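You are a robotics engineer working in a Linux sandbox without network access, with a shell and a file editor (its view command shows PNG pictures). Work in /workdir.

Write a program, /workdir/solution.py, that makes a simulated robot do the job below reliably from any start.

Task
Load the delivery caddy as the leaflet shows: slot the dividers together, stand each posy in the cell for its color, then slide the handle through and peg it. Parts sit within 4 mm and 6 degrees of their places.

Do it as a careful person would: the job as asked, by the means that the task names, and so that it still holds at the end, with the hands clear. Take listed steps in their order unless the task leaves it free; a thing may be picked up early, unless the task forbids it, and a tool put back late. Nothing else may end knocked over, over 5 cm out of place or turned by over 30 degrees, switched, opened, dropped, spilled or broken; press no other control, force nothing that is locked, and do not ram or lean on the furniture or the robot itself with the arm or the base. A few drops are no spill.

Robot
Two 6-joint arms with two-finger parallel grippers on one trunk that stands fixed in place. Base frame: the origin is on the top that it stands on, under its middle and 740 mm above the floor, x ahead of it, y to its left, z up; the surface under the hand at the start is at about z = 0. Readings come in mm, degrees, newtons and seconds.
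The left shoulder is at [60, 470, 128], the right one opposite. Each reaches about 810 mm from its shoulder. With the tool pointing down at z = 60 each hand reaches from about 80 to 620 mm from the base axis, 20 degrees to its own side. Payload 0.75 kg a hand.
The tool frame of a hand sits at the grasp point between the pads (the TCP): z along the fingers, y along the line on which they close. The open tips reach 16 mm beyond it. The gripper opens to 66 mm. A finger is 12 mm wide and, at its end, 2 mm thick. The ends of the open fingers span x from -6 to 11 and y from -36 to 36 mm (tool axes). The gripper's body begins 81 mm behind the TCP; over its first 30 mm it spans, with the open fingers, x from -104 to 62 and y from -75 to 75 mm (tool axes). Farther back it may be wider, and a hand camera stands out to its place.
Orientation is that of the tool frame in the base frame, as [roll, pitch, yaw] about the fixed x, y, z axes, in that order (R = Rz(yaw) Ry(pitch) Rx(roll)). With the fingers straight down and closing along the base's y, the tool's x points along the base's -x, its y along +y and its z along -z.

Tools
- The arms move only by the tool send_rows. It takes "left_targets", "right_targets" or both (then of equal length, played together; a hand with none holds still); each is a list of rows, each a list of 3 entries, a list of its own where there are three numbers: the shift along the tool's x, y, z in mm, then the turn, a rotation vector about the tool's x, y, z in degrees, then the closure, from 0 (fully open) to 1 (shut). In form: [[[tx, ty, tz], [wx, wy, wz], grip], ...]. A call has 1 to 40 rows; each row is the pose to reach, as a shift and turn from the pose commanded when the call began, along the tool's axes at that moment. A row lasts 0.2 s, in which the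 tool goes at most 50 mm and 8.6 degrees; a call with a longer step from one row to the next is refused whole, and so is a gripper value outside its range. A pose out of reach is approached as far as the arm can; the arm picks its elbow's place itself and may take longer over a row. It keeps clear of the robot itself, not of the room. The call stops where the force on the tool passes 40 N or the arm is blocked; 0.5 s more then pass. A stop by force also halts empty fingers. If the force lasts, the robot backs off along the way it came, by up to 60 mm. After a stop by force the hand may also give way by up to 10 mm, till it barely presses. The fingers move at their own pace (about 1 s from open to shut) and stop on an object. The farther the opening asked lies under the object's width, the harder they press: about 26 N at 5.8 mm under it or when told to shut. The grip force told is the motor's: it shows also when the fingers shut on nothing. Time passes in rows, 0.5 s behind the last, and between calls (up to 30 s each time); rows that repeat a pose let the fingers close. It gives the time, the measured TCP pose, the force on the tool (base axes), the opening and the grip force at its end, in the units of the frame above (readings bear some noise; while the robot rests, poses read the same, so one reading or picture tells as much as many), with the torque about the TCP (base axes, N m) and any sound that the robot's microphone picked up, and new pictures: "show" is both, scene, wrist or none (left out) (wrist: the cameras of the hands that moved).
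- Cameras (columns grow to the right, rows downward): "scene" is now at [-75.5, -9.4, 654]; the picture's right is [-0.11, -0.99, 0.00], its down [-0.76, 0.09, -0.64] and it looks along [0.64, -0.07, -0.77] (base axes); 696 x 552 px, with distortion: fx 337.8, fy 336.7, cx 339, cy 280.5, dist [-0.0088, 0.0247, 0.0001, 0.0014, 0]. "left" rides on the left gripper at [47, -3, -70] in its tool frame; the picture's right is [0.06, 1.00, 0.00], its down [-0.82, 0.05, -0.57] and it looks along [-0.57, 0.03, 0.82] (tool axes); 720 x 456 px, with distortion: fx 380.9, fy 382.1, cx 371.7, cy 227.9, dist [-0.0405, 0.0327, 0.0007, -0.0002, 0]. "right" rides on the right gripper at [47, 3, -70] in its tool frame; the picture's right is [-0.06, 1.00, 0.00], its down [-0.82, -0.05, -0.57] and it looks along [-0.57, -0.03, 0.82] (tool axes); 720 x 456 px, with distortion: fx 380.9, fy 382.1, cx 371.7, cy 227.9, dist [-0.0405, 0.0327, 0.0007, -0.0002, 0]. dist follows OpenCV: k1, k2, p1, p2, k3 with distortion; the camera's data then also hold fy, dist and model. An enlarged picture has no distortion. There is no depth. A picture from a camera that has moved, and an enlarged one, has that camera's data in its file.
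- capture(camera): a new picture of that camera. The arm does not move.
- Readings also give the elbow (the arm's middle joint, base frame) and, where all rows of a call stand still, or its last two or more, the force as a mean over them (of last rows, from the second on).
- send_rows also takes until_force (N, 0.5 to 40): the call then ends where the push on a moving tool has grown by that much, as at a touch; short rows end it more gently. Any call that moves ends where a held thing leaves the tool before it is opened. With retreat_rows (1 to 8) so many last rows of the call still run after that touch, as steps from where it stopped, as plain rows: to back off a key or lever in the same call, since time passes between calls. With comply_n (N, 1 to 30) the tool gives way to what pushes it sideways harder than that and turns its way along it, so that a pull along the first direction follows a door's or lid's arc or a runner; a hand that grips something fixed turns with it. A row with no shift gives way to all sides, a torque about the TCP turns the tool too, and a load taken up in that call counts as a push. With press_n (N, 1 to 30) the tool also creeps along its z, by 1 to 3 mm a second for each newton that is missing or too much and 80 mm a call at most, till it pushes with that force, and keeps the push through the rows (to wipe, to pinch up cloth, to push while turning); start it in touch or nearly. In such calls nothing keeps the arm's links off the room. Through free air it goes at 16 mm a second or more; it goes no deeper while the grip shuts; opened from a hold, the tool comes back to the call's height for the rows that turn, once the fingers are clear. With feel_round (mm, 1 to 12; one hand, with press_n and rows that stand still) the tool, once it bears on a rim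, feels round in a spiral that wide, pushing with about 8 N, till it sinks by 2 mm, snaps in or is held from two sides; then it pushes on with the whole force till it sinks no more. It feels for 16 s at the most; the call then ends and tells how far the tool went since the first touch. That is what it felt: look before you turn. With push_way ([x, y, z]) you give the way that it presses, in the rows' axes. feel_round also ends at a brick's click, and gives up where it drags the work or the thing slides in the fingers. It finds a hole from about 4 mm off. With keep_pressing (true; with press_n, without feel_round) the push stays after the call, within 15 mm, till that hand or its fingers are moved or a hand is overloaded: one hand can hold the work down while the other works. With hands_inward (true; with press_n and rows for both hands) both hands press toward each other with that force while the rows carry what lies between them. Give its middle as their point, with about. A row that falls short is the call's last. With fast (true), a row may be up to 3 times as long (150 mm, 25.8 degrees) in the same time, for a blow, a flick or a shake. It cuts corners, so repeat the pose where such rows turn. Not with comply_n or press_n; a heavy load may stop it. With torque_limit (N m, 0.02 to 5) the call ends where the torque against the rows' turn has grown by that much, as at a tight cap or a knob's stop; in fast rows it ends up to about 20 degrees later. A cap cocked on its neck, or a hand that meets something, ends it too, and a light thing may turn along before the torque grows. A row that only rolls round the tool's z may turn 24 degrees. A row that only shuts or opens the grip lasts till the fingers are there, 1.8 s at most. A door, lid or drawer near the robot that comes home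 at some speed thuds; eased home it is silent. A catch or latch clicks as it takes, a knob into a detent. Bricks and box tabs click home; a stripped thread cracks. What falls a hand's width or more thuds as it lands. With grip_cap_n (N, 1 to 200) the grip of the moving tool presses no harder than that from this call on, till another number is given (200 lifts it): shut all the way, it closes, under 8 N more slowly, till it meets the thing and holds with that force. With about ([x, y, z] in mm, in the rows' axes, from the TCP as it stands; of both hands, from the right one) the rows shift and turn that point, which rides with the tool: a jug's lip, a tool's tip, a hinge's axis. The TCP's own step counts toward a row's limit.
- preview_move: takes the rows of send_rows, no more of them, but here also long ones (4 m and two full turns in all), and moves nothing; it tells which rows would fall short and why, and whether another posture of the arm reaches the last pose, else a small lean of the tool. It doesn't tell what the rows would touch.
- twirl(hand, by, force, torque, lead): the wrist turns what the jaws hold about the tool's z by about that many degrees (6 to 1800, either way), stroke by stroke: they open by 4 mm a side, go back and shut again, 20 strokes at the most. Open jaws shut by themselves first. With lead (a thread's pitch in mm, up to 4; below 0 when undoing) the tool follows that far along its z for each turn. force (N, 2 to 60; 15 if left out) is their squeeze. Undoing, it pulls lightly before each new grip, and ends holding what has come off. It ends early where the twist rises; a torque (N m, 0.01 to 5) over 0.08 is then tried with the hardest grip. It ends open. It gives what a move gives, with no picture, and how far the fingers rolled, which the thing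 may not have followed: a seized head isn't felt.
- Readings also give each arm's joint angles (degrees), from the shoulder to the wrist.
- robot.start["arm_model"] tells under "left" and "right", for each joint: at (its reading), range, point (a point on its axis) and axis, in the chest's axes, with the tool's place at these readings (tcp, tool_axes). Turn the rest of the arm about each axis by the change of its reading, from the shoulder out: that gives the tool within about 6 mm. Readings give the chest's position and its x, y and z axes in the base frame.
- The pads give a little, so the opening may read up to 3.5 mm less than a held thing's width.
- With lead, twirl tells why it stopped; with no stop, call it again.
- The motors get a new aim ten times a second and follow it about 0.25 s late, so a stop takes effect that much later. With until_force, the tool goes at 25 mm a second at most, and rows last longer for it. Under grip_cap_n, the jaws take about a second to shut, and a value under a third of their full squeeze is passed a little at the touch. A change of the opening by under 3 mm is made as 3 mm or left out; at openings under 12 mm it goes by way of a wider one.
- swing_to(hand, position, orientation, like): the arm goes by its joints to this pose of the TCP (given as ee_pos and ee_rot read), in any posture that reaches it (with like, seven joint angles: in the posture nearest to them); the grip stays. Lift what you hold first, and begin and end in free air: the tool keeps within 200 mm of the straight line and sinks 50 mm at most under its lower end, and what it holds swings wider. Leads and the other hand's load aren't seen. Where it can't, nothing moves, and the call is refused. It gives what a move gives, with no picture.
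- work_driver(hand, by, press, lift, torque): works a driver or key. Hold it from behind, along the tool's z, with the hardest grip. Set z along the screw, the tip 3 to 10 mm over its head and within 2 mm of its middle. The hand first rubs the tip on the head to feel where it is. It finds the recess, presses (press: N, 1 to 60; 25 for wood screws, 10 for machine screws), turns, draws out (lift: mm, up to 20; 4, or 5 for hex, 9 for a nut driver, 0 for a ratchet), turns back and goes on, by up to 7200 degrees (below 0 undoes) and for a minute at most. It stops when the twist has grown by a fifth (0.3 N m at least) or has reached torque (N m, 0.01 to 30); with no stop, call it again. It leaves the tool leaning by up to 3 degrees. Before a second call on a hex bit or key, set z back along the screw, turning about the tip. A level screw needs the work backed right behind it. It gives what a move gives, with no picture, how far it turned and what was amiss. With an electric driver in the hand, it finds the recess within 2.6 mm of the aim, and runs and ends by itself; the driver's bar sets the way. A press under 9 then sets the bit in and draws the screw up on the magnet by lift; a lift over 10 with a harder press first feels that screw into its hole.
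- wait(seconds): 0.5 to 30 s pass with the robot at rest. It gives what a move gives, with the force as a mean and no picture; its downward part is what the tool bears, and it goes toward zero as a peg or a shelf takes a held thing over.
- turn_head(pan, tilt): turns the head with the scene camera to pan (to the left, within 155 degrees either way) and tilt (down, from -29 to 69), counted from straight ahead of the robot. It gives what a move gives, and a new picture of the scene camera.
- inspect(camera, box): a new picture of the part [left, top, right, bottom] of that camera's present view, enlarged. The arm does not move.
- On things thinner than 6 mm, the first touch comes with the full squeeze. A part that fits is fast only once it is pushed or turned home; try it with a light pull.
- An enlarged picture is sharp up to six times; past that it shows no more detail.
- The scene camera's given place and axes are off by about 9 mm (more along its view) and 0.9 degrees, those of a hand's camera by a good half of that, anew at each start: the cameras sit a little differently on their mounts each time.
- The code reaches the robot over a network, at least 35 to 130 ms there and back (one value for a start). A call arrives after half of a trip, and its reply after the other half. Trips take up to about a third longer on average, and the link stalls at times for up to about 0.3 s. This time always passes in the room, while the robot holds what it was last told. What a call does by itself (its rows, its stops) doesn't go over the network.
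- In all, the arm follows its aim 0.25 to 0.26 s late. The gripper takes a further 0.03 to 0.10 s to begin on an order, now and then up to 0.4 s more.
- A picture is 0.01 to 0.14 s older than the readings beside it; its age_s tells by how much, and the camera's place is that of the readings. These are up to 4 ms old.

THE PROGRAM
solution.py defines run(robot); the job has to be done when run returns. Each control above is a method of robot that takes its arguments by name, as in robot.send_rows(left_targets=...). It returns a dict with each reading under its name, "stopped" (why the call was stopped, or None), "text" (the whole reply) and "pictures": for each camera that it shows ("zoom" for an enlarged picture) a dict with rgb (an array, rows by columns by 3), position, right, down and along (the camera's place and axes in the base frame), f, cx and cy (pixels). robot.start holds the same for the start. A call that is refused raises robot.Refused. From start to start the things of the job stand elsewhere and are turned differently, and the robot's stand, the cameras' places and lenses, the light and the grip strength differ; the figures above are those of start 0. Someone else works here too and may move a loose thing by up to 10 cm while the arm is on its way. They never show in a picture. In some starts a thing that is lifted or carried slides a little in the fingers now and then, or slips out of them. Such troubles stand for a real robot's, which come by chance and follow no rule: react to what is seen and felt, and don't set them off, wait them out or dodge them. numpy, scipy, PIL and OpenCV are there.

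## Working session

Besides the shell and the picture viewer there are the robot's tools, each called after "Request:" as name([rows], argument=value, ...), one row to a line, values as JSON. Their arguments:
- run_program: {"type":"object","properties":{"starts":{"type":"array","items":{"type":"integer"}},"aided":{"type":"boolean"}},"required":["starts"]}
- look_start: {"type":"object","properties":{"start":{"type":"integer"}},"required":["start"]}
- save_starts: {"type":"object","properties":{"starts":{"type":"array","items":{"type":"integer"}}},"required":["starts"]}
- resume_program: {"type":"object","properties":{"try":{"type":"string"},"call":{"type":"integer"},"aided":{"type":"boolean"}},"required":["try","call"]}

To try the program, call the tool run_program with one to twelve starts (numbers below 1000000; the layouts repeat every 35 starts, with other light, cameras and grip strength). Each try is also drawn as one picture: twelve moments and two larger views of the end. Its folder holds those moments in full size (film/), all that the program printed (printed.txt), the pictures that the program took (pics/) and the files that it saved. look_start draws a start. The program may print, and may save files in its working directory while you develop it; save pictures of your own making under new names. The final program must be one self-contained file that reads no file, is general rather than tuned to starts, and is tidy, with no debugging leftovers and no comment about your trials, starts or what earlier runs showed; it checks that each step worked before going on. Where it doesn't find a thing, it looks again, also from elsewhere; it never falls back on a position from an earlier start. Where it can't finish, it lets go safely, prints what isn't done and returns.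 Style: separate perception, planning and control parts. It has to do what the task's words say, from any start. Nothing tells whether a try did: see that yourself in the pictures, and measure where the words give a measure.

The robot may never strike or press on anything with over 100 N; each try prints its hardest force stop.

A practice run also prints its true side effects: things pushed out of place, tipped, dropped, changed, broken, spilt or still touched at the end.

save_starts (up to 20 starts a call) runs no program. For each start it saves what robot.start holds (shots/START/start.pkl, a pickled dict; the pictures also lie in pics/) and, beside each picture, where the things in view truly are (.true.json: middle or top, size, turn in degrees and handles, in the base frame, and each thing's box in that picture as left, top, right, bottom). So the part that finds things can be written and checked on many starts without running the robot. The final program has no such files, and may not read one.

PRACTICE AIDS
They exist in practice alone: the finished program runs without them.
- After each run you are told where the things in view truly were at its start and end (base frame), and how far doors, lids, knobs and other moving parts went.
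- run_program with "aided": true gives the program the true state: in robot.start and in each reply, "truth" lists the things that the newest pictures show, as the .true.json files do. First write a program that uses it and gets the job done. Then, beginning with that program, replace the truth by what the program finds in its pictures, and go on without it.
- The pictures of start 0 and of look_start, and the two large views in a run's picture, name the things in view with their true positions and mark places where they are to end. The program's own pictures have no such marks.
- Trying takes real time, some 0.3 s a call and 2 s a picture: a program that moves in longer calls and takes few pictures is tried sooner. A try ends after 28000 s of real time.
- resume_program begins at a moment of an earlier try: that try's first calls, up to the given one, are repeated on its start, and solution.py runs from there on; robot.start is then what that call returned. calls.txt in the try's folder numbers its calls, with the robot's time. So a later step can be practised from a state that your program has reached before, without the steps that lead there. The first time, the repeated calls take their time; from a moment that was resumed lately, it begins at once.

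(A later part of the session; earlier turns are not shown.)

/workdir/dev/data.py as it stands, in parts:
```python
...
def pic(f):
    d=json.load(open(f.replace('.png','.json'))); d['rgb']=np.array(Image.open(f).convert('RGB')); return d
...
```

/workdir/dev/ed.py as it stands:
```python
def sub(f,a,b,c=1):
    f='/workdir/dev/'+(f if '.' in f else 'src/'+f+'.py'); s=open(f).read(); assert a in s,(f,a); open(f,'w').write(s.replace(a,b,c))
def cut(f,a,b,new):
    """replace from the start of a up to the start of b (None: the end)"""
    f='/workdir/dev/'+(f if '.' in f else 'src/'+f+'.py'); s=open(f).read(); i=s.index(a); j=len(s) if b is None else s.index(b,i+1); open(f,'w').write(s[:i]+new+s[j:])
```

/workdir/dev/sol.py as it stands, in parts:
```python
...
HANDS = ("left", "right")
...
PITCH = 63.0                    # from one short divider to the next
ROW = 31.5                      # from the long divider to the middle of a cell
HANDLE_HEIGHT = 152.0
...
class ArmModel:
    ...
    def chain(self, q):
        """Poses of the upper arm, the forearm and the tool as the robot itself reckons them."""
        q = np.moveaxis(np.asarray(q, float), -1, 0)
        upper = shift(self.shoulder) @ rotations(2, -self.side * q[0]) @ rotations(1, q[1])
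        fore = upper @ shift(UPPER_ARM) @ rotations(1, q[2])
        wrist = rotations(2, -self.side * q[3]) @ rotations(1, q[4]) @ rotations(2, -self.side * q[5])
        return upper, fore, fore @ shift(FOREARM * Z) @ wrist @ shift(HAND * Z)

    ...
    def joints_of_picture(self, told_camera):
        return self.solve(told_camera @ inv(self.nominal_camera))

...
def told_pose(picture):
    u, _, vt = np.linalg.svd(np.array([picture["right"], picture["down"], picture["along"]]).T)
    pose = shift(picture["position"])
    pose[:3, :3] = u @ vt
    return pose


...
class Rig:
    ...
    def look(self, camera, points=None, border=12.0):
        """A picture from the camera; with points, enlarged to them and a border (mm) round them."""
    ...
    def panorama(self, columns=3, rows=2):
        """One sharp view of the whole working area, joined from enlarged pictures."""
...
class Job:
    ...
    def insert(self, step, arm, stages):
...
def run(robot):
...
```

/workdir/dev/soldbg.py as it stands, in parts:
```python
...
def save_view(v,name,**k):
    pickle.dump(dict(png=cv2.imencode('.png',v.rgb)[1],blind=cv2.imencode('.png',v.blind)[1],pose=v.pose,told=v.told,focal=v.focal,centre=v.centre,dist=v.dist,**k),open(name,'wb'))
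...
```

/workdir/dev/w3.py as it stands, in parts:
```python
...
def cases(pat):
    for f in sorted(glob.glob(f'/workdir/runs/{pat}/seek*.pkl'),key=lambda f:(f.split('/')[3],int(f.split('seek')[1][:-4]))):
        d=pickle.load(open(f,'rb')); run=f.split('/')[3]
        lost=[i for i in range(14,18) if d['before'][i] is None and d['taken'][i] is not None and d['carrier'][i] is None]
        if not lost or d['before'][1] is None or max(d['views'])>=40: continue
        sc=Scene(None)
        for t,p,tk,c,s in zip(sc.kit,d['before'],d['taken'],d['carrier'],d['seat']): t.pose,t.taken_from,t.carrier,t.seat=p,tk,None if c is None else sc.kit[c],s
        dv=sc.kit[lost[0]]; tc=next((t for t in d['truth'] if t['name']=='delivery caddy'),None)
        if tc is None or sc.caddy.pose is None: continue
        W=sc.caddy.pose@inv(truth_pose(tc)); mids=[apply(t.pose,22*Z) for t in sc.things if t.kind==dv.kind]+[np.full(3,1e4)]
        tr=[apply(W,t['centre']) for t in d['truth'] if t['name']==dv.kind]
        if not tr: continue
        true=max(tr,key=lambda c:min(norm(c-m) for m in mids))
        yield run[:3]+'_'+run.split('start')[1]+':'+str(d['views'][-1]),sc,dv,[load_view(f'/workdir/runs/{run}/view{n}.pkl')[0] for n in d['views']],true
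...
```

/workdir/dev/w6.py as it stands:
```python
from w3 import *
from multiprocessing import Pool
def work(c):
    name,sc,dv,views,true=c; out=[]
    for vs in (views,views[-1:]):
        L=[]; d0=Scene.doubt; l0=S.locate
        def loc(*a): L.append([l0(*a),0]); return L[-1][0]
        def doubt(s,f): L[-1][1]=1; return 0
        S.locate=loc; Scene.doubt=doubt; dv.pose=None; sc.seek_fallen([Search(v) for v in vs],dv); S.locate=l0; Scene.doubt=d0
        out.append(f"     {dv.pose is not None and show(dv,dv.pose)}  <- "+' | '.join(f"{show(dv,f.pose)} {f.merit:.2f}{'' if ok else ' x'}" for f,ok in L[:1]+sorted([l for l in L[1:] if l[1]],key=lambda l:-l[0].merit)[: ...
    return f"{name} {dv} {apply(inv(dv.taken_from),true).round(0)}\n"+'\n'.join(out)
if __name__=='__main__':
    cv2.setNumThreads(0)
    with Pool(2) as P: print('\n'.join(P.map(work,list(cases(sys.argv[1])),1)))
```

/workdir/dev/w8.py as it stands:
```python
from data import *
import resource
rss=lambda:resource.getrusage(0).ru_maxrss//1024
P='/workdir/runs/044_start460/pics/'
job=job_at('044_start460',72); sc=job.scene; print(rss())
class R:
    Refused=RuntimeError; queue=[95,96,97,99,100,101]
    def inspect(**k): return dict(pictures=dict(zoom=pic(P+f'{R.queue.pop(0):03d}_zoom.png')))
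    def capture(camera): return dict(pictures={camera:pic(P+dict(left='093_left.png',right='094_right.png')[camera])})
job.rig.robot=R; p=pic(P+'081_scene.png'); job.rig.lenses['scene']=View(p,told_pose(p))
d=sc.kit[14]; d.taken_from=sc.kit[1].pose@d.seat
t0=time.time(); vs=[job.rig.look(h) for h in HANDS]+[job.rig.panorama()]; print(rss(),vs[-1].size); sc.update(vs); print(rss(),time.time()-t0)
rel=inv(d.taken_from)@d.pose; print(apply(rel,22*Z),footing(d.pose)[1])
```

```bash
cd /workdir/runs; grep -E "INJECT|FALLEN|true|plan|Setback|grip|NOT F|!!|update" 044_start463/out.txt | sed 's/true \[(\([^)]*\)).*/true \1/; s/update [0-9]*/update/' | cut -c1-130 | sed 's/long divider//; s/  */ /g' | awk '!($0 in a) || /Setback|plan/ {print} {a[$0]=1}' | grep -v "^ true" | head -40;  grep -m1 "true" 044_start463/out.txt | cut -c1-60; grep -A18 "Scoop" 044_start474/out.txt | cut -c1-120; cd ../dev; cat > _e.py <<'E'
from ed import *
sub('w8.py',"d=sc.kit[14];","""a=job.arms[0]; q=a.model.joints_of_picture(told_pose(pic(P+'093_left.png'))); C=a.model.chain(q)[2]; r=job.rig.readings
r['left_ee_pos']=C[:3,3]; r['left_ee_rot']=Rotation.from_matrix(C[:3,:3]).as_euler('xyz',degrees=True); r['left_joint angles']=np.insert(q,2,0); r['left_opening']=21
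d=sc.kit[14];""")
cut('w8.py','t0=time.time()',None,'''vs=[job.rig.look(h) for h in HANDS]+[job.rig.panorama()]
D='/workdir/runs/044_start460/'
for n,v in zip((2,3,4),vs): save_view(v,D+f'view{n}.pkl')
s=sc; tr=[dict(name='delivery caddy',centre=[320,158,87],yaw=-88),dict(name='long divider',centre=[390,452,28],yaw=-5)]
pickle.dump(dict(views=[2,3,4],before=[t.pose for t in s.kit],taken=[t.taken_from for t in s.kit],carrier=[t.carrier and s.kit.index(t.carrier) for t in s.kit],seat=[t.seat for t in s.kit],truth=tr),open(D+'seek4.pkl','wb'))
''')
sub('w3.py',"or max(d['views'])>=40","or max(d['views'])>=40 or (run[:3]>'043' and len(d['views'])<3)")
E
python3 _e.py; python3 w8.py; python3 w3.py '044_*'; export OMP_NUM_THREADS=1; python3 w6.py '044_*'
```

```text
 update lost [] moved []
 plan [401. 329. 6.] 0.5 Pick left lean 15 at 21 (0.1s) call 60
 grip 146.4 left [421.5 325.8 47.5] F [2.1, -1.4, 3.9] o 2.9 23.6 
!! INJECT topple 1 [ 5.8 14.9 16.5]
Setback: the slipped out of the left hand.
 update lost [] moved [('', [406.0, 349.0, 2.0])]
 FALLEN [ 2. 79. 2.] yaw -2 lean 89
 plan [406. 349. 2.] 7.4 Drag left (1.1s) call 83
 FALLEN [ 2. 79. 2.] yaw -2 lean 90
 plan [406. 349. 2.] 7.4 Drag left (0.1s) call 103
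 update lost [] moved [('', [405.0, 348.0, 2.0])]
 FALLEN [ 2. 78. 2.] yaw -2 lean 90
 plan [405. 348. 2.] 7.3 Drag left (0.1s) call 122
 update lost [] moved [('', [406.0, 348.0, 2.0])]
 plan [406. 348. 2.] 7.4 Drag left (0.1s) call 141
 plan [406. 349. 2.] 7.3 Drag left (0.1s) call 160
 plan [406. 349. 2.] 7.3 Drag left (0.1s) call 180
 update lost [] moved [('', [406.0, 350.0, 2.0])]
 plan [406. 350. 2.] 7.2 Drag left (0.1s) call 199
 FALLEN [ 2. 80. 2.] yaw -2 lean 90
 plan [406. 350. 2.] 7.1 Drag left (0.1s) call 218
 plan [406. 350. 2.] 7.2 Drag left (0.1s) call 237
 plan [406. 350. 2.] 7.3 Drag left (0.1s) call 256
Setback: the gets no nearer to its place.
 FALLEN [ 2. 78. 1.] yaw -2 lean 89
 plan [406. 349. 2.] 7.4 Drag left (0.1s) call 292
 FALLEN [ 2. 77. 1.] yaw -2 lean 90
 plan [406. 348. 2.] 7.5 Drag left (0.1s) call 312
 plan [406. 349. 2.] 7.5 Drag left (0.1s) call 331
 FALLEN [ 2. 78. 1.] yaw -2 lean 90
 plan [406. 349. 2.] 7.5 Drag left (0.1s) call 351
 plan [406. 349. 2.] 7.5 Drag left (0.1s) call 371
 plan [406. 349. 2.] 7.5 Drag left (0.1s) call 391
 plan [406. 349. 2.] 7.5 Drag left (0.1s) call 410
 FALLEN [ 2. 77. 1.] yaw -3 lean 90
 plan [405. 348. 2.] 7.9 Drag left (0.1s) call 429
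 plan [406. 348. 2.] 7.9 Drag left (0.1s) call 452
 plan [406. 348. 2.] 7.8 Drag left (0.1s) call 471
Setback: the gets no nearer to its place.
 plan [406. 348. 2.] 7.8 Drag left (0.1s) call 498
   true [([5.0, 79.0, 2.0], -2), ([-71.0, 0.0, 28.0], 0), ([
  plan long divider [390. 394.  17.] 14.8 Scoop left  (0.3s) call 108
   find long divider q0.78 n630 d [ 0.3  0.  -0.1 -0.1  0.3  0.2]  o 5
   find long divider q0.86 n265 d [ 0.5 -0.  -0.5  0.   0.1  0. ]  o 6
     glide 239.6 left [388.9 364.8  76.1] F [-0.5, -0.2, 2.2] o 29.2 0.0  
     glide 240.6 left [388.4 364.2  60.8] F [1.1, -0.8, 3.3] o 29.2 0.0  
     glide 242.0 left [388.5 365.   43.4] F [0.0, 0.1, 4.6] o 29.2 0.6  
     glide 242.9 left [388.8 365.6  43.2] F [1.8, -3.6, 3.4] o 29.5 2.2  
     glide 243.9 left [391.  371.5  48.4] F [0.0, -1.0, -3.5] o 29.2 1.0  
     glide 244.9 left [391.8 375.4  54.3] F [0.9, -1.5, -3.4] o 29.2 0.6  
     glide 245.9 left [391.2 381.4  58.1] F [4.8, -3.0, -1.4] o 29.2 0.3  
     glide 246.9 left [391.6 386.7  62.5] F [-0.4, -0.9, -2.7] o 29.2 0.1  
     glide 247.9 left [391.3 393.   64.6] F [4.5, -2.2, -1.3] o 29.2 0.0  
     glide 248.8 left [391.5 395.   56.3] F [0.5, 0.0, 2.2] o 29.2 0.1  
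   grip 250.2 left [391.2 395.1  54.4] F [1.5, 0.2, 5.8] o 3.2 28.7  
     glide 251.8 left [392.3 395.1 104.7] F [0.2, -0.3, -3.2] o 3.2 28.9  
  plan long divider [392. 395.  67.] 0.3 Insert left  (0.0s) call 125
   find long divider q0.90 n885 d [ 3.2  0.7 11.   0.  -0.4  0.4]  o 7
  plan long divider [329.   3.  71.] 0.5 Insert left  (0.0s) call 130
   find long divider q0.81 n818 d [ 0.2 -0.   0.2 -0.1  0.1 -0.1]  o 8
136
044_460:4 long divider [ -3. -16.  22.] 3
044_461:4 long divider [-4. 38. -4.] 3
044_461:7 long divider [ 2. 50. -4.] 3
044_461:10 long divider [-8. 62. -4.] 3
044_462:4 long divider [-4. 66.  0.] 3
044_462:8 long divider [-4. 66.  0.] 3
044_462:12 long divider [-4. 80. -4.] 3
044_463:4 long divider [-3. 42. -4.] 3
044_463:7 long divider [-2. 42. -4.] 3
044_463:10 long divider [-2. 41. -4.] 3
044_463:13 long divider [-2. 41. -4.] 3
044_463:16 long divider [-3. 42. -4.] 3
044_463:19 long divider [-3. 42. -4.] 3
044_463:22 long divider [-2. 43. -4.] 3
044_463:25 long divider [-2. 43. -4.] 3
044_463:28 long divider [-2. 43. -4.] 3
044_463:31 long divider [-2. 43. -4.] 3
044_463:34 long divider [-2. 42. -4.] 3
044_464:4 long divider [ 2.  2. 23.] 3
044_465:4 long divider [-1. -0. 23.] 3
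044_466:4 long divider [-2. -2. 23.] 3
044_467:4 long divider [ 1. -1. 22.] 3
044_468:7 long divider [-2. -6. 28.] 3
044_469:4 long divider [ 1. -2. 22.] 3
044_470:4 long divider [ 1. -3. 23.] 3
044_474:4 long divider [-7.  0. 22.] 3
044_474:7 long divider [ -0. -17.  22.] 3
044_460:4 long divider [ -3. -16.  22.]
     [ -2. -17.  22.  61.]  <- [-1. -8. 20.  2.] 0.37 | [ -2. -17.  22.  61.] 0.91 | [  1. -56.  25. -44.] 0.62
     False  <- [ 2. -9. 21.  2.] 0.42 | [-1. -9. 18. 74.] 0.75 | [-16. -31.  45.  71.] 0.75
044_461:4 long divider [-4. 38. -4.]
     [ -5.  38.  -4. -90.]  <- [-4. -0. 22. -0.] 0.46 x | [ -5.  38.  -4. -90.] 0.90 | [ -6.  38.  -4. -90.] 0.90
     [ -6.  37.  -4. -90.]  <- [-10.   0.  22.  -0.] 0.55 x | [ -6.  37.  -4. -90.] 0.89 | [  -1.   42.   -8. -101.] 0.84
044_461:7 long divider [ 2. 50. -4.]
     [  0.  51.  -4. -90.]  <- [-3.  0. 22. -0.] 0.50 x | [  0.  51.  -4. -90.] 0.86 | [  0.  51.  -4. -90.] 0.86
     [ -0.  50.  -3. -90.]  <- [ 2.  0. 22. -0.] 0.55 x | [ -0.  50.  -3. -90.] 0.87 | [  1.  51.  -4. -90.] 0.86
044_461:10 long divider [-8. 62. -4.]
     [-10.  62.  -4. -90.]  <- [-2. -0. 22. -0.] 0.38 x | [-10.  62.  -4. -90.] 0.88 | [-10.  62.  -4. -90.] 0.88
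     [-10.  62.  -3. -90.]  <- [-5. -0. 22. -0.] 0.46 x | [-10.  62.  -3. -90.] 0.90 | [-10.  62.  -4. -90.] 0.89
044_462:4 long divider [-4. 66.  0.]
     False  <- [-1. -5. 21.  1.] 0.38 x | [-11. -52.  30. -23.] 0.62 | [ -0. -77.  15. -25.] 0.61
     False  <- [-12.  -1.  22.   1.] 0.45 x | [  3. -39.  31.   5.] 0.73 | [-14. -47.  45.   2.] 0.71
044_462:8 long divider [-4. 66.  0.]
     [  -5.   66.    0. -101.]  <- [-13.  -2.  22.  -0.] 0.43 x | [  -5.   66.    0. -101.] 0.77 | [  5. -49.  31.  21.] 0.65
     False  <- [-7. -1. 22.  1.] 0.44 x | [  0. -43.  46.  -2.] 0.60 | [  2. -72.  46. -16.] 0.60
044_462:12 long divider [-4. 80. -4.]
     False  <- [-14.  -0.  21.   1.] 0.39 x | [ -5. -76.  15. -27.] 0.61 | [-17. -65.  30. -19.] 0.59
     [ -1. -34.  32.  19.]  <- [-12.  -1.  22.   0.] 0.44 x | [ -1. -34.  32.  19.] 0.79 | [ -1. -41.  33.   1.] 0.72
044_463:4 long divider [-3. 42. -4.]
     [  2.  42.  -4. -91.]  <- [-3. -5. 21.  1.] 0.45 x | [  2.  42.  -4. -91.] 0.87 | [  2.  42.  -4. -91.] 0.87
     [  2.  42.  -3. -91.]  <- [-3. -5. 22.  1.] 0.58 x | [  2.  42.  -3. -91.] 0.90 | [  2.  43.  -4. -91.] 0.88
044_463:7 long divider [-2. 42. -4.]
     [  2.  42.  -4. -90.]  <- [ 1. -5. 22.  1.] 0.43 x | [  2.  42.  -4. -90.] 0.84 | [  2.  42.  -4. -90.] 0.83
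     [  2.  42.  -3. -91.]  <- [ 1. -5. 22.  1.] 0.57 x | [  2.  42.  -3. -91.] 0.91 | [  2.  43.  -4. -91.] 0.90
044_463:10 long divider [-2. 41. -4.]
     [  1.  42.  -4. -90.]  <- [-9. -5. 22.  1.] 0.48 x | [  1.  42.  -4. -90.] 0.82 | [  1.  42.  -4. -90.] 0.82
     [  1.  40.  -3. -89.]  <- [-3. -5. 22.  1.] 0.60 x | [  1.  40.  -3. -89.] 0.90 | [  2.  42.  -4. -92.] 0.86
044_463:13 long divider [-2. 41. -4.]
     [  1.  41.  -4. -90.]  <- [-9. -5. 22.  1.] 0.46 x | [  1.  41.  -4. -90.] 0.82 | [  1.  41.  -4. -90.] 0.82
     [  1.  41.  -3. -91.]  <- [-5. -5. 22.  1.] 0.57 x | [  1.  41.  -3. -91.] 0.88 | [ -3. -37.  45.  31.] 0.87
044_463:16 long divider [-3. 42. -4.]
     [  1.  42.  -4. -90.]  <- [ 9. -5. 21.  1.] 0.39 x | [  1.  42.  -4. -90.] 0.82 | [  1.  42.  -4. -90.] 0.82
     [  2.  42.  -3. -91.]  <- [-1. -5. 22.  1.] 0.57 x | [  2.  42.  -3. -91.] 0.90 | [  2.  43.  -4. -91.] 0.90
044_463:19 long divider [-3. 42. -4.]
     [  1.  42.  -4. -90.]  <- [ 9. -5. 22.  1.] 0.44 x | [  1.  42.  -4. -90.] 0.83 | [  1.  42.  -4. -90.] 0.83
     [  1.  42.  -3. -91.]  <- [ 2. -5. 22.  1.] 0.58 x | [  1.  42.  -3. -91.] 0.90 | [  2.  43.  -4. -91.] 0.88
044_463:22 long divider [-2. 43. -4.]
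     [  1.  43.  -4. -90.]  <- [-9. -5. 22.  1.] 0.47 x | [  1.  43.  -4. -90.] 0.84 | [  1.  43.  -4. -90.] 0.84
     [  2.  44.  -5. -91.]  <- [-2. -5. 22.  1.] 0.56 x | [  2.  44.  -5. -91.] 0.90 | [  1.  43.  -3. -91.] 0.89
044_463:25 long divider [-2. 43. -4.]
     [  1.  44.  -4. -90.]  <- [-9. -5. 22.  1.] 0.45 x | [  1.  44.  -4. -90.] 0.83 | [  1.  43.  -4. -90.] 0.83
     [  1.  43.  -3. -91.]  <- [-4. -5. 22.  1.] 0.53 x | [  1.  43.  -3. -91.] 0.90 | [  2.  44.  -5. -91.] 0.90
044_463:28 long divider [-2. 43. -4.]
     [  1.  43.  -4. -90.]  <- [-9. -5. 22.  1.] 0.48 x | [  1.  43.  -4. -90.] 0.82 | [  1.  43.  -4. -90.] 0.82
     [  1.  43.  -3. -91.]  <- [-9. -5. 22.  1.] 0.56 x | [  1.  43.  -3. -91.] 0.91 | [  2.  43.  -4. -91.] 0.89
044_463:31 long divider [-2. 43. -4.]
     [  2.  43.  -4. -90.]  <- [ 9. -5. 22.  1.] 0.45 x | [  2.  43.  -4. -90.] 0.84 | [  2.  43.  -4. -90.] 0.84
     [  2.  43.  -4. -91.]  <- [ 2. -5. 22.  1.] 0.56 x | [  2.  43.  -4. -91.] 0.92 | [  2.  44.  -5. -91.] 0.90
044_463:34 long divider [-2. 42. -4.]
     [  2.  43.  -4. -90.]  <- [-13.  -5.  22.   1.] 0.48 x | [  2.  43.  -4. -90.] 0.85 | [  2.  43.  -4. -90.] 0.85
     [  2.  43.  -3. -91.]  <- [-4. -5. 22.  1.] 0.56 x | [  2.  43.  -3. -91.] 0.90 | [  2.  44.  -5. -91.] 0.90
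044_464:4 long divider [ 2.  2. 23.]
     [ 3.  3. 21. -1.]  <- [ 3.  3. 21. -1.] 0.88 | [  2.  -9.  21. 113.] 0.73 | [ -3. -38.  45.  34.] 0.71
     [ 2.  3. 22. -1.]  <- [ 2.  3. 22. -1.] 0.83 | [-4. -5. 30. -6.] 0.85 | [-4. -1. 31.  7.] 0.84
044_465:4 long divider [-1. -0. 23.]
     [ 1.  0. 21. -0.]  <- [ 1.  0. 21. -0.] 0.92 | [ 0. -0. 22.  0.] 0.92 | [ -1. -15.  20. 113.] 0.70
     [ 1. -0. 22. -0.]  <- [ 1. -0. 22. -0.] 0.90 | [ 6.  3. 16.  2.] 0.90 | [-0. -1. 23.  0.] 0.90
044_466:4 long divider [-2. -2. 23.]
     [-2. -3. 21.  1.]  <- [-2. -3. 21.  1.] 0.88 | [  6. -17.  21. 113.] 0.75 | [ 7. -8. 12. 90.] 0.73
     [-3. -3. 22.  1.]  <- [-3. -3. 22.  1.] 0.86 | [-7. -5. 30. 12.] 0.88 | [  3. -37.  46.  31.] 0.86
044_467:4 long divider [ 1. -1. 22.]
     [ 2.  1. 20. -0.]  <- [ 2.  1. 20. -0.] 0.91 | [ 2.  1. 20.  1.] 0.91 | [ -1. -13.  17. 110.] 0.75
     [ 1. -1. 22. -0.]  <- [ 1. -1. 22. -0.] 0.92 | [ 1. -0. 22.  1.] 0.91 | [ -3. -11.  26.  27.] 0.74
044_468:7 long divider [-2. -6. 28.]
     [ 2. -6. 22.  0.]  <- [ 2. -6. 22.  0.] 0.79 | [-1. -7. 23.  9.] 0.86 | [ -3. -35.  33.   6.] 0.78
     [ 2. -5. 22.  1.]  <- [ 2. -5. 22.  1.] 0.75 | [   2.  -27.   49. -126.] 0.82 | [-1. -9. 12. 90.] 0.81
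044_469:4 long divider [ 1. -2. 22.]
     [-1. -3. 21.  1.]  <- [-1. -3. 21.  1.] 0.86 | [-1. -2. 21.  5.] 0.88 | [ 5. -8. 12. 90.] 0.74
     [-2. -4. 22.  1.]  <- [-2. -4. 22.  1.] 0.87 | [-1. -3. 22.  3.] 0.91 | [-1. -1. 26. 14.] 0.90
044_470:4 long divider [ 1. -3. 23.]
     [-1. -3. 22.  1.]  <- [-1. -3. 22.  1.] 0.88 | [-1. -2. 22.  5.] 0.92 | [  3. -18.  21. 114.] 0.82
     [-1. -3. 22.  1.]  <- [-1. -3. 22.  1.] 0.84 | [-1. -3. 24.  5.] 0.93 | [  4. -17.  28. -44.] 0.79
044_474:4 long divider [-7.  0. 22.]
     [-7. -0. 22. -0.]  <- [-7. -0. 22. -0.] 0.95 | [-8.  0. 22.  0.] 0.94 | [-4.  5. 16.  2.] 0.73
     [-7.  0. 22. -0.]  <- [-7.  0. 22. -0.] 0.90 | [-8. -0. 23.  1.] 0.89 | [-10. -37.  45.  32.] 0.85
044_474:7 long divider [ -0. -17.  22.]
     [ -1. -17.  21.  62.]  <- [-7. -7. 23.  1.] 0.41 x | [ -1. -17.  21.  62.] 0.89 | [ -0. -19.  12.  89.] 0.76
     [ -0. -17.  21.  62.]  <- [-6. -6. 22.  1.] 0.55 | [ -0. -17.  21.  62.] 0.89 | [ 4. -8. 11. 90.] 0.79
```

View /workdir/dev/a.png

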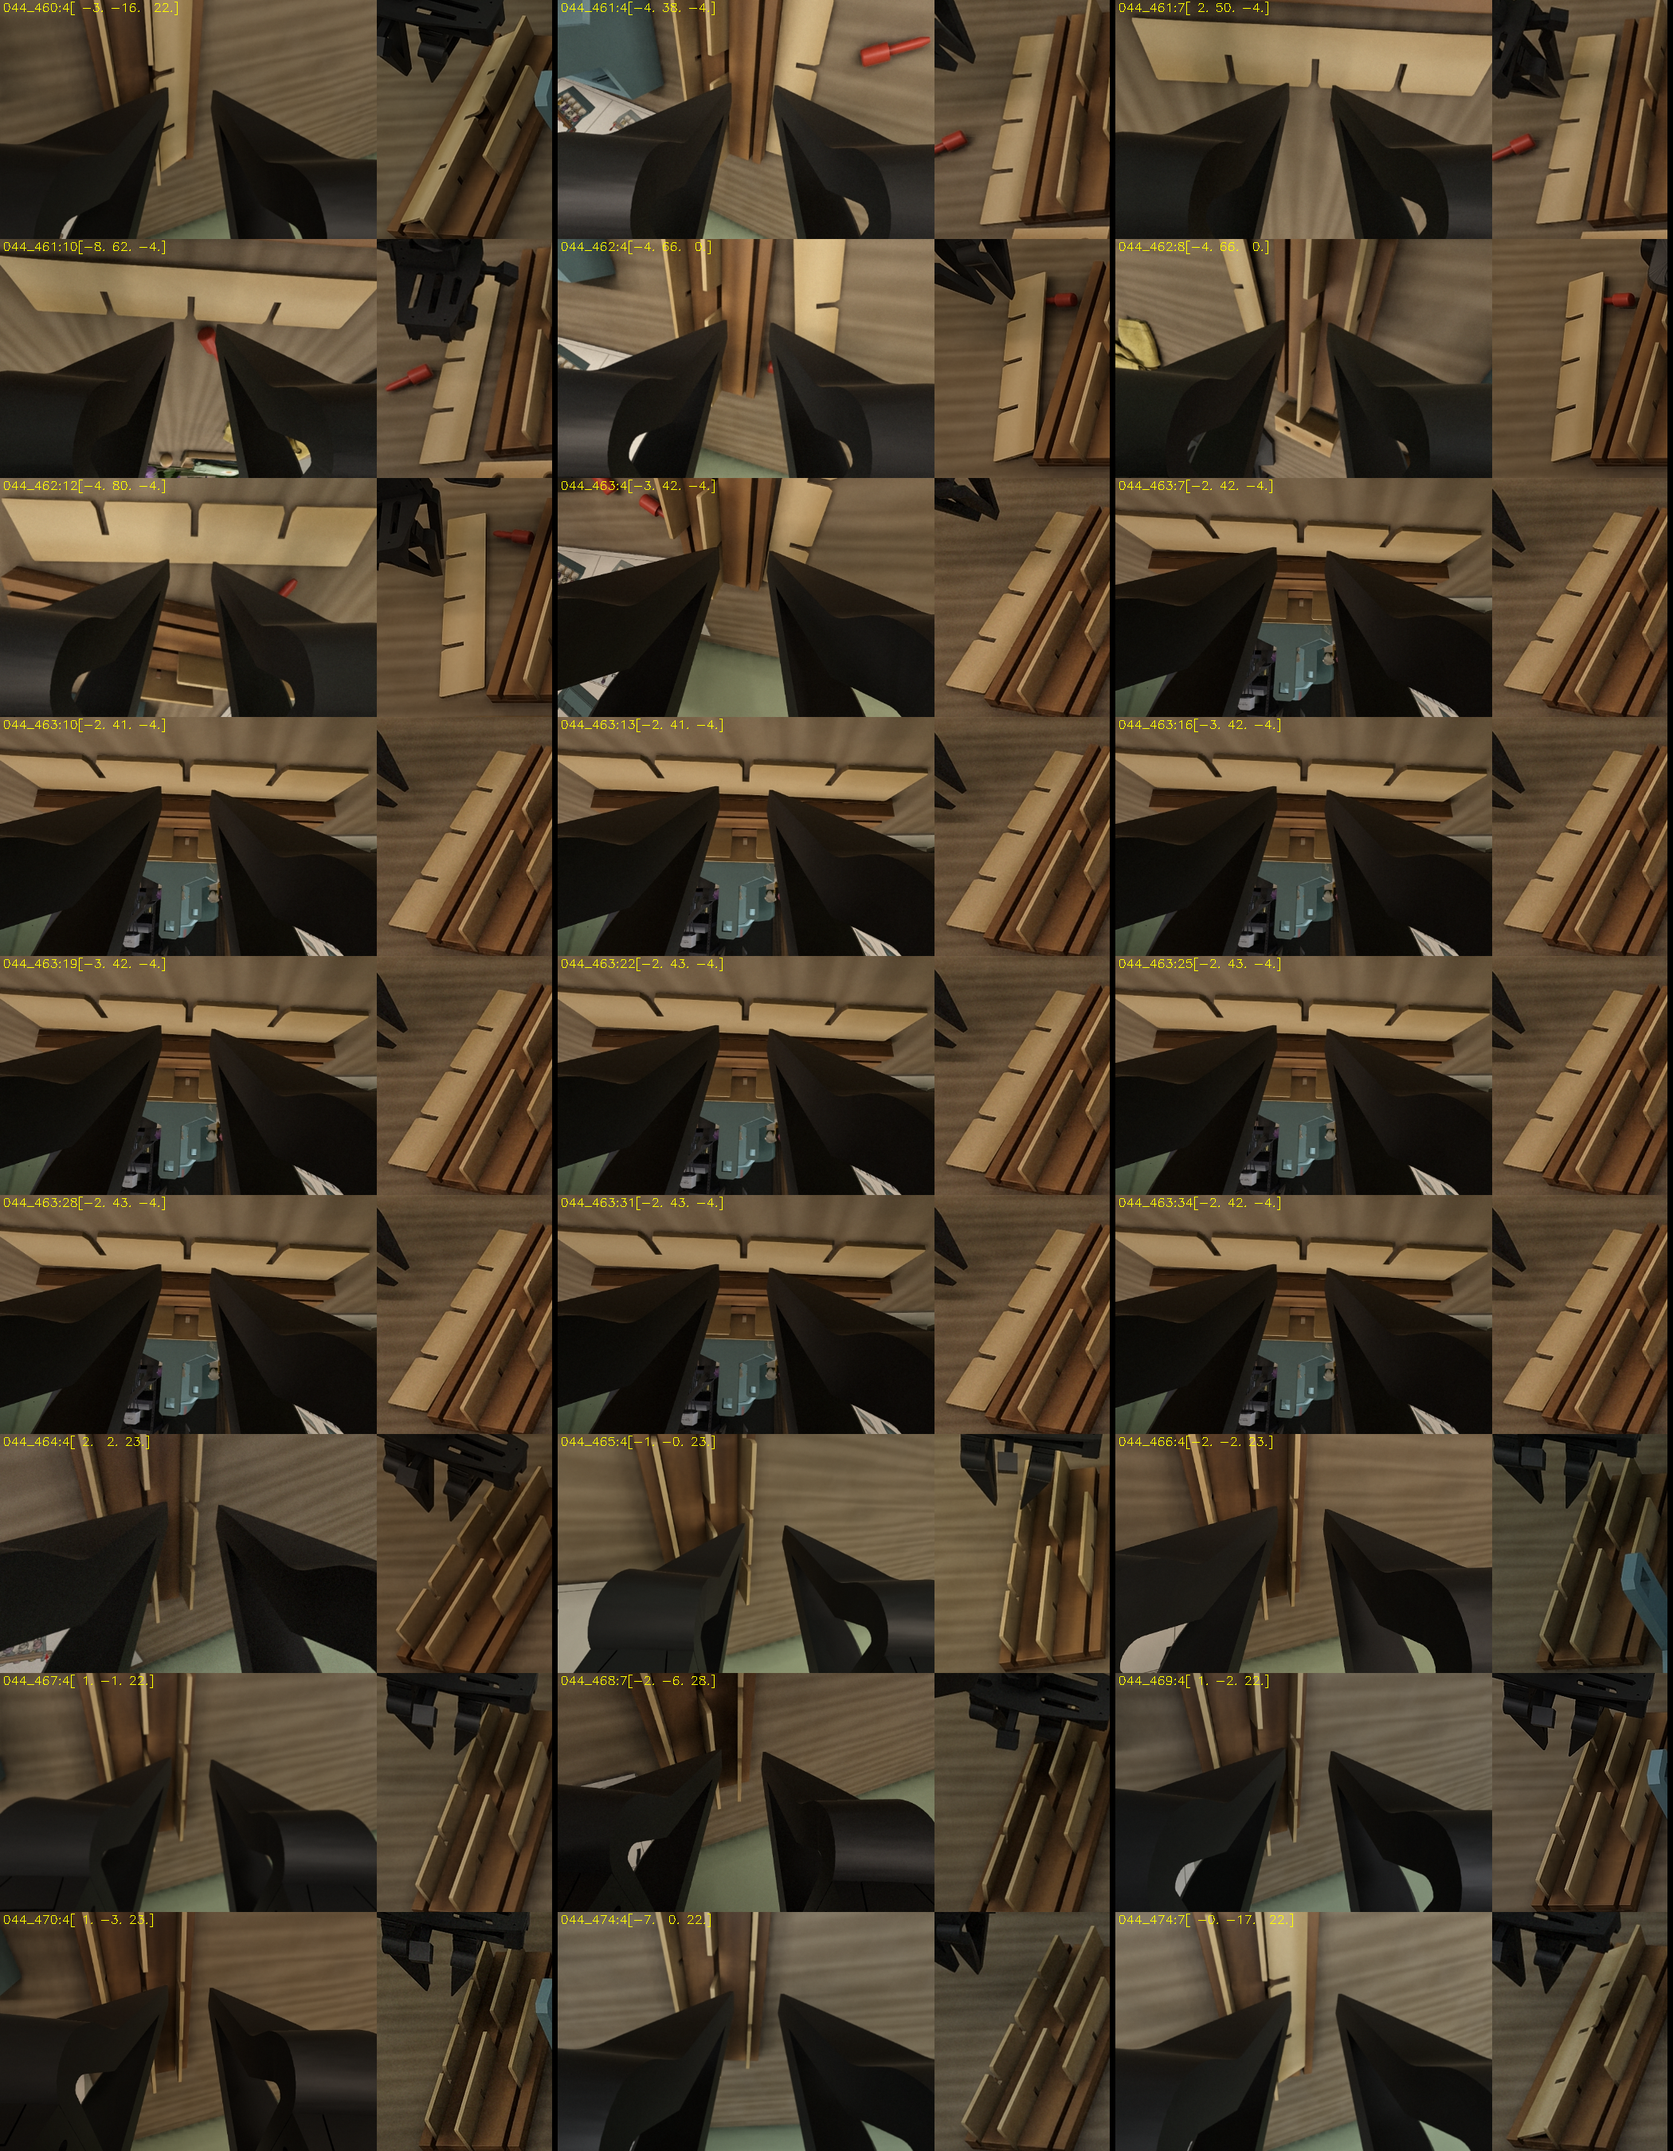

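```bash
cd /workdir/runs; grep -A8 "Drag" 044_start463/out.txt | cut -c1-120 | sed -n '1,19p'; echo ...; grep -A12 "Drag" 044_start463/out.txt | cut -c1-120 | tail -27
```

```text
  plan long divider [406. 349.   2.] 7.4 Drag left  (1.1s) call 83
   find long divider q0.75 n582 d [-0.3 -0.2 -0.   0.6 -0.1 -0. ]  o 3
   find long divider q0.78 n361 d [ 1.  -0.1 -0.   0.1  0.1 -0.2]  o 4
     glide 191.4 left [418.6 398.6  44.4] F [2.1, 0.1, 1.8] o 21.1 0.1  
     glide 192.6 left [414.3 379.4  24.4] F [1.3, 0.5, 2.3] o 21.1 0.0  
     glide 193.3 left [412.8 378.   24.1] F [6.7, 0.6, -1.9] o 21.1 0.1  
     glide 194.5 left [414.1 377.2  22.2] F [-8.7, 4.1, 17.8] o 21.4 1.6  
     glide 195.7 left [417.  378.6  22.4] F [-9.6, -4.0, 16.6] o 21.4 0.7  
     glide 197.4 left [420.2 397.9  18.8] F [-5.1, -2.5, 11.1] o 21.1 0.2  
--
  plan long divider [406. 349.   2.] 7.4 Drag left  (0.1s) call 103
   find long divider q0.77 n595 d [ 0.4 -0.1 -0.   0.  -0.  -0. ]  o 5
   find long divider q0.79 n358 d [ 0.2  1.   0.6  0.3 -0.  -0. ]  o 6
     glide 228.3 left [418.4 399.4  44.5] F [1.0, 0.3, 1.7] o 21.1 0.0  
     glide 229.5 left [412.6 379.1  23.8] F [1.4, 0.6, 2.6] o 21.1 0.1  
     glide 230.6 left [413.7 378.5  22. ] F [-9.5, 1.9, 16.2] o 21.4 1.5  
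     glide 231.8 left [415.6 381.9  22.3] F [-9.0, -4.1, 14.4] o 21.4 0.9  
     glide 233.7 left [418.8 398.3  18.6] F [-5.8, -4.0, 8.2] o 21.1 0.3  
     glide 236.3 left [426.5 433.4  60.8] F [-1.2, -0.1, -3.5] o 21.1 0.0  
...
   true [([7.0, 82.0, 1.0], -3), ([-71.0, -0.0, 27.0], 0), ([79.0, -0.0, 27.0], 0), ([4.0, -36.0, 27.0], 0)]
  plan long divider [407. 352.   2.] 7.4 Drag left  (0.1s) call 1046
   find long divider q0.81 n655 d [-0.1  0.2 -0.2  0.1  0.  -0. ]  o 97
   find long divider q0.78 n327 d [-0.   0.   0.   0.1 -0.   0. ]  o 98
     glide 1704.6 left [417.1 386.7  50. ] F [1.5, 0.5, 2.4] o 21.1 0.0  
     glide 1705.7 left [413.3 376.4  25.7] F [0.7, -0.6, 2.0] o 21.1 0.0  
     glide 1706.9 left [412.8 375.9  22. ] F [-0.3, 1.9, 21.2] o 21.8 0.8  
     glide 1708.0 left [414.7 378.6  22.1] F [-7.8, -2.4, 10.6] o 21.1 0.7  
     glide 1709.8 left [420.3 397.   19.9] F [-4.7, 0.4, 5.5] o 20.8 0.1  
     glide 1712.3 left [423.6 417.2  71.1] F [-0.9, -0.8, -2.8] o 21.1 0.1  
   RECOVER False call 1057
   update 162 lost [] moved [('long divider', [407.0, 354.0, 2.0])]
   FALLEN long divider [ 4. 83.  1.] yaw -4 lean 90
   true [([8.0, 84.0, 1.0], -3), ([-71.0, -0.0, 27.0], 0), ([79.0, -0.0, 27.0], 0), ([4.0, -36.0, 27.0], 0)]
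  plan long divider [407. 354.   2.] 7.1 Drag left  (0.1s) call 1065
   find long divider q0.81 n668 d [-0.1  0.1 -0.2  0.2 -0.  -0.1]  o 99
   find long divider q0.77 n322 d [-0.  -0.  -0.1  0.  -0.   0. ]  o 100
     glide 1733.8 left [415.2 387.7  50.8] F [2.3, 0.4, 1.4] o 21.1 0.0  
     glide 1734.9 left [414.1 377.8  26.1] F [1.4, 0.0, 1.3] o 21.1 0.1  
     glide 1736.2 left [414.8 377.7  22.1] F [-2.3, 1.8, 15.0] o 21.4 0.8  
     glide 1737.3 left [415.6 378.8  22.4] F [-3.0, -4.4, 12.5] o 21.1 0.4  
     glide 1739.1 left [421.  397.8  20.1] F [-5.7, -0.4, 6.6] o 21.1 0.0  
     glide 1741.6 left [426.9 419.1  70.7] F [-1.0, -0.9, -3.0] o 21.1 0.0  
   RECOVER False call 1076
   update 165 lost [] moved [('long divider', [407.0, 355.0, 2.0])]
   FALLEN long divider [ 3. 84.  1.] yaw -4 lean 90
   true [([7.0, 85.0, 1.0], -4), ([-71.0, -0.0, 27.0], 0), ([79.0, -0.0, 27.0], 0), ([4.0, -36.0, 27.0], 0)]
```

```bash
cd /workdir; md5sum solution.py dev/v4_clean.py; ls dev dev/src; wc -l dev/src/*.py; ls runs 2>/dev/null | tail -20
```

```text
43ba4e1a5a6a72b9669b28dbf21dcb1f  solution.py
43ba4e1a5a6a72b9669b28dbf21dcb1f  dev/v4_clean.py
dev:
__pycache__
_e.py
_t.py
a.png
bd.sh
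build.py
c1.py
c2.py
c3.py
c4.py
c5.py
cache
cal.pkl
data.py
dbg.py
e1.py
e2.py
e3.py
e4.py
e5.py
ed.py
ev.py
f1.py
f2.py
f3.py
f4.py
f5.py
fin.py
g1.py
g2.py
h1.py
h2.py
h3.py
h4.py
h5.py
h6.py
h7.py
inj1.py
inj2.py
inj3.py
inj4.py
inj5.py
inj6.py
kin.py
m.png
m1.png
m1.txt
m2.txt
meas.py
mk.sh
mock.py
mont.py
mv.py
o001_x.jpg
old_sol.py
p0.py
p1.py
p2.py
p3.py
p4.py
p5.py
p6.py
p7.py
p8.py
p9.py
q1.py
q2.py
q3.py
q4.py
q5.py
q6.py
q7.py
qs.py
r1.py
r2.py
r3.py
r4.py
s1.py
selfc.pkl
sol.py
soldbg.py
src
src_v4
summ.py
t1.py
t2.py
t3.py
tints.pkl
tr.py
trace.py
u1.py
u2.py
u3.py
u4.pkl
u4.py
u5.py
u6.py
u7.py
v1_clean.py
v2_clean.py
v3_clean.py
v4_clean.py
v4a_clean.py
vis.py
w1.py
w2.py
w3.py
w4.pkl
w4.py
w5.pkl
w5.py
w6.py
w7.py
w8.py
x2.py
x3.py
x4.py
xlib.py

dev/src:
a_geometry.py
b_kit.py
c_robot.py
d_vision.py
e_calib.py
f_detect.py
f_find.py
f_scene.py
g_plan.py
h_control.py
i_job.py
   219 dev/src/a_geometry.py
   137 dev/src/b_kit.py
   138 dev/src/c_robot.py
   215 dev/src/d_vision.py
    47 dev/src/e_calib.py
    67 dev/src/f_detect.py
   136 dev/src/f_find.py
   253 dev/src/f_scene.py
   459 dev/src/g_plan.py
   249 dev/src/h_control.py
   357 dev/src/i_job.py
  2277 total
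043_start444
043_start445
043_start446
043_start447
043_start448
043_start449
043_start450
043_start451
044_start460
044_start461
044_start462
044_start463
044_start464
044_start465
044_start466
044_start467
044_start468
044_start469
044_start470
044_start474
```

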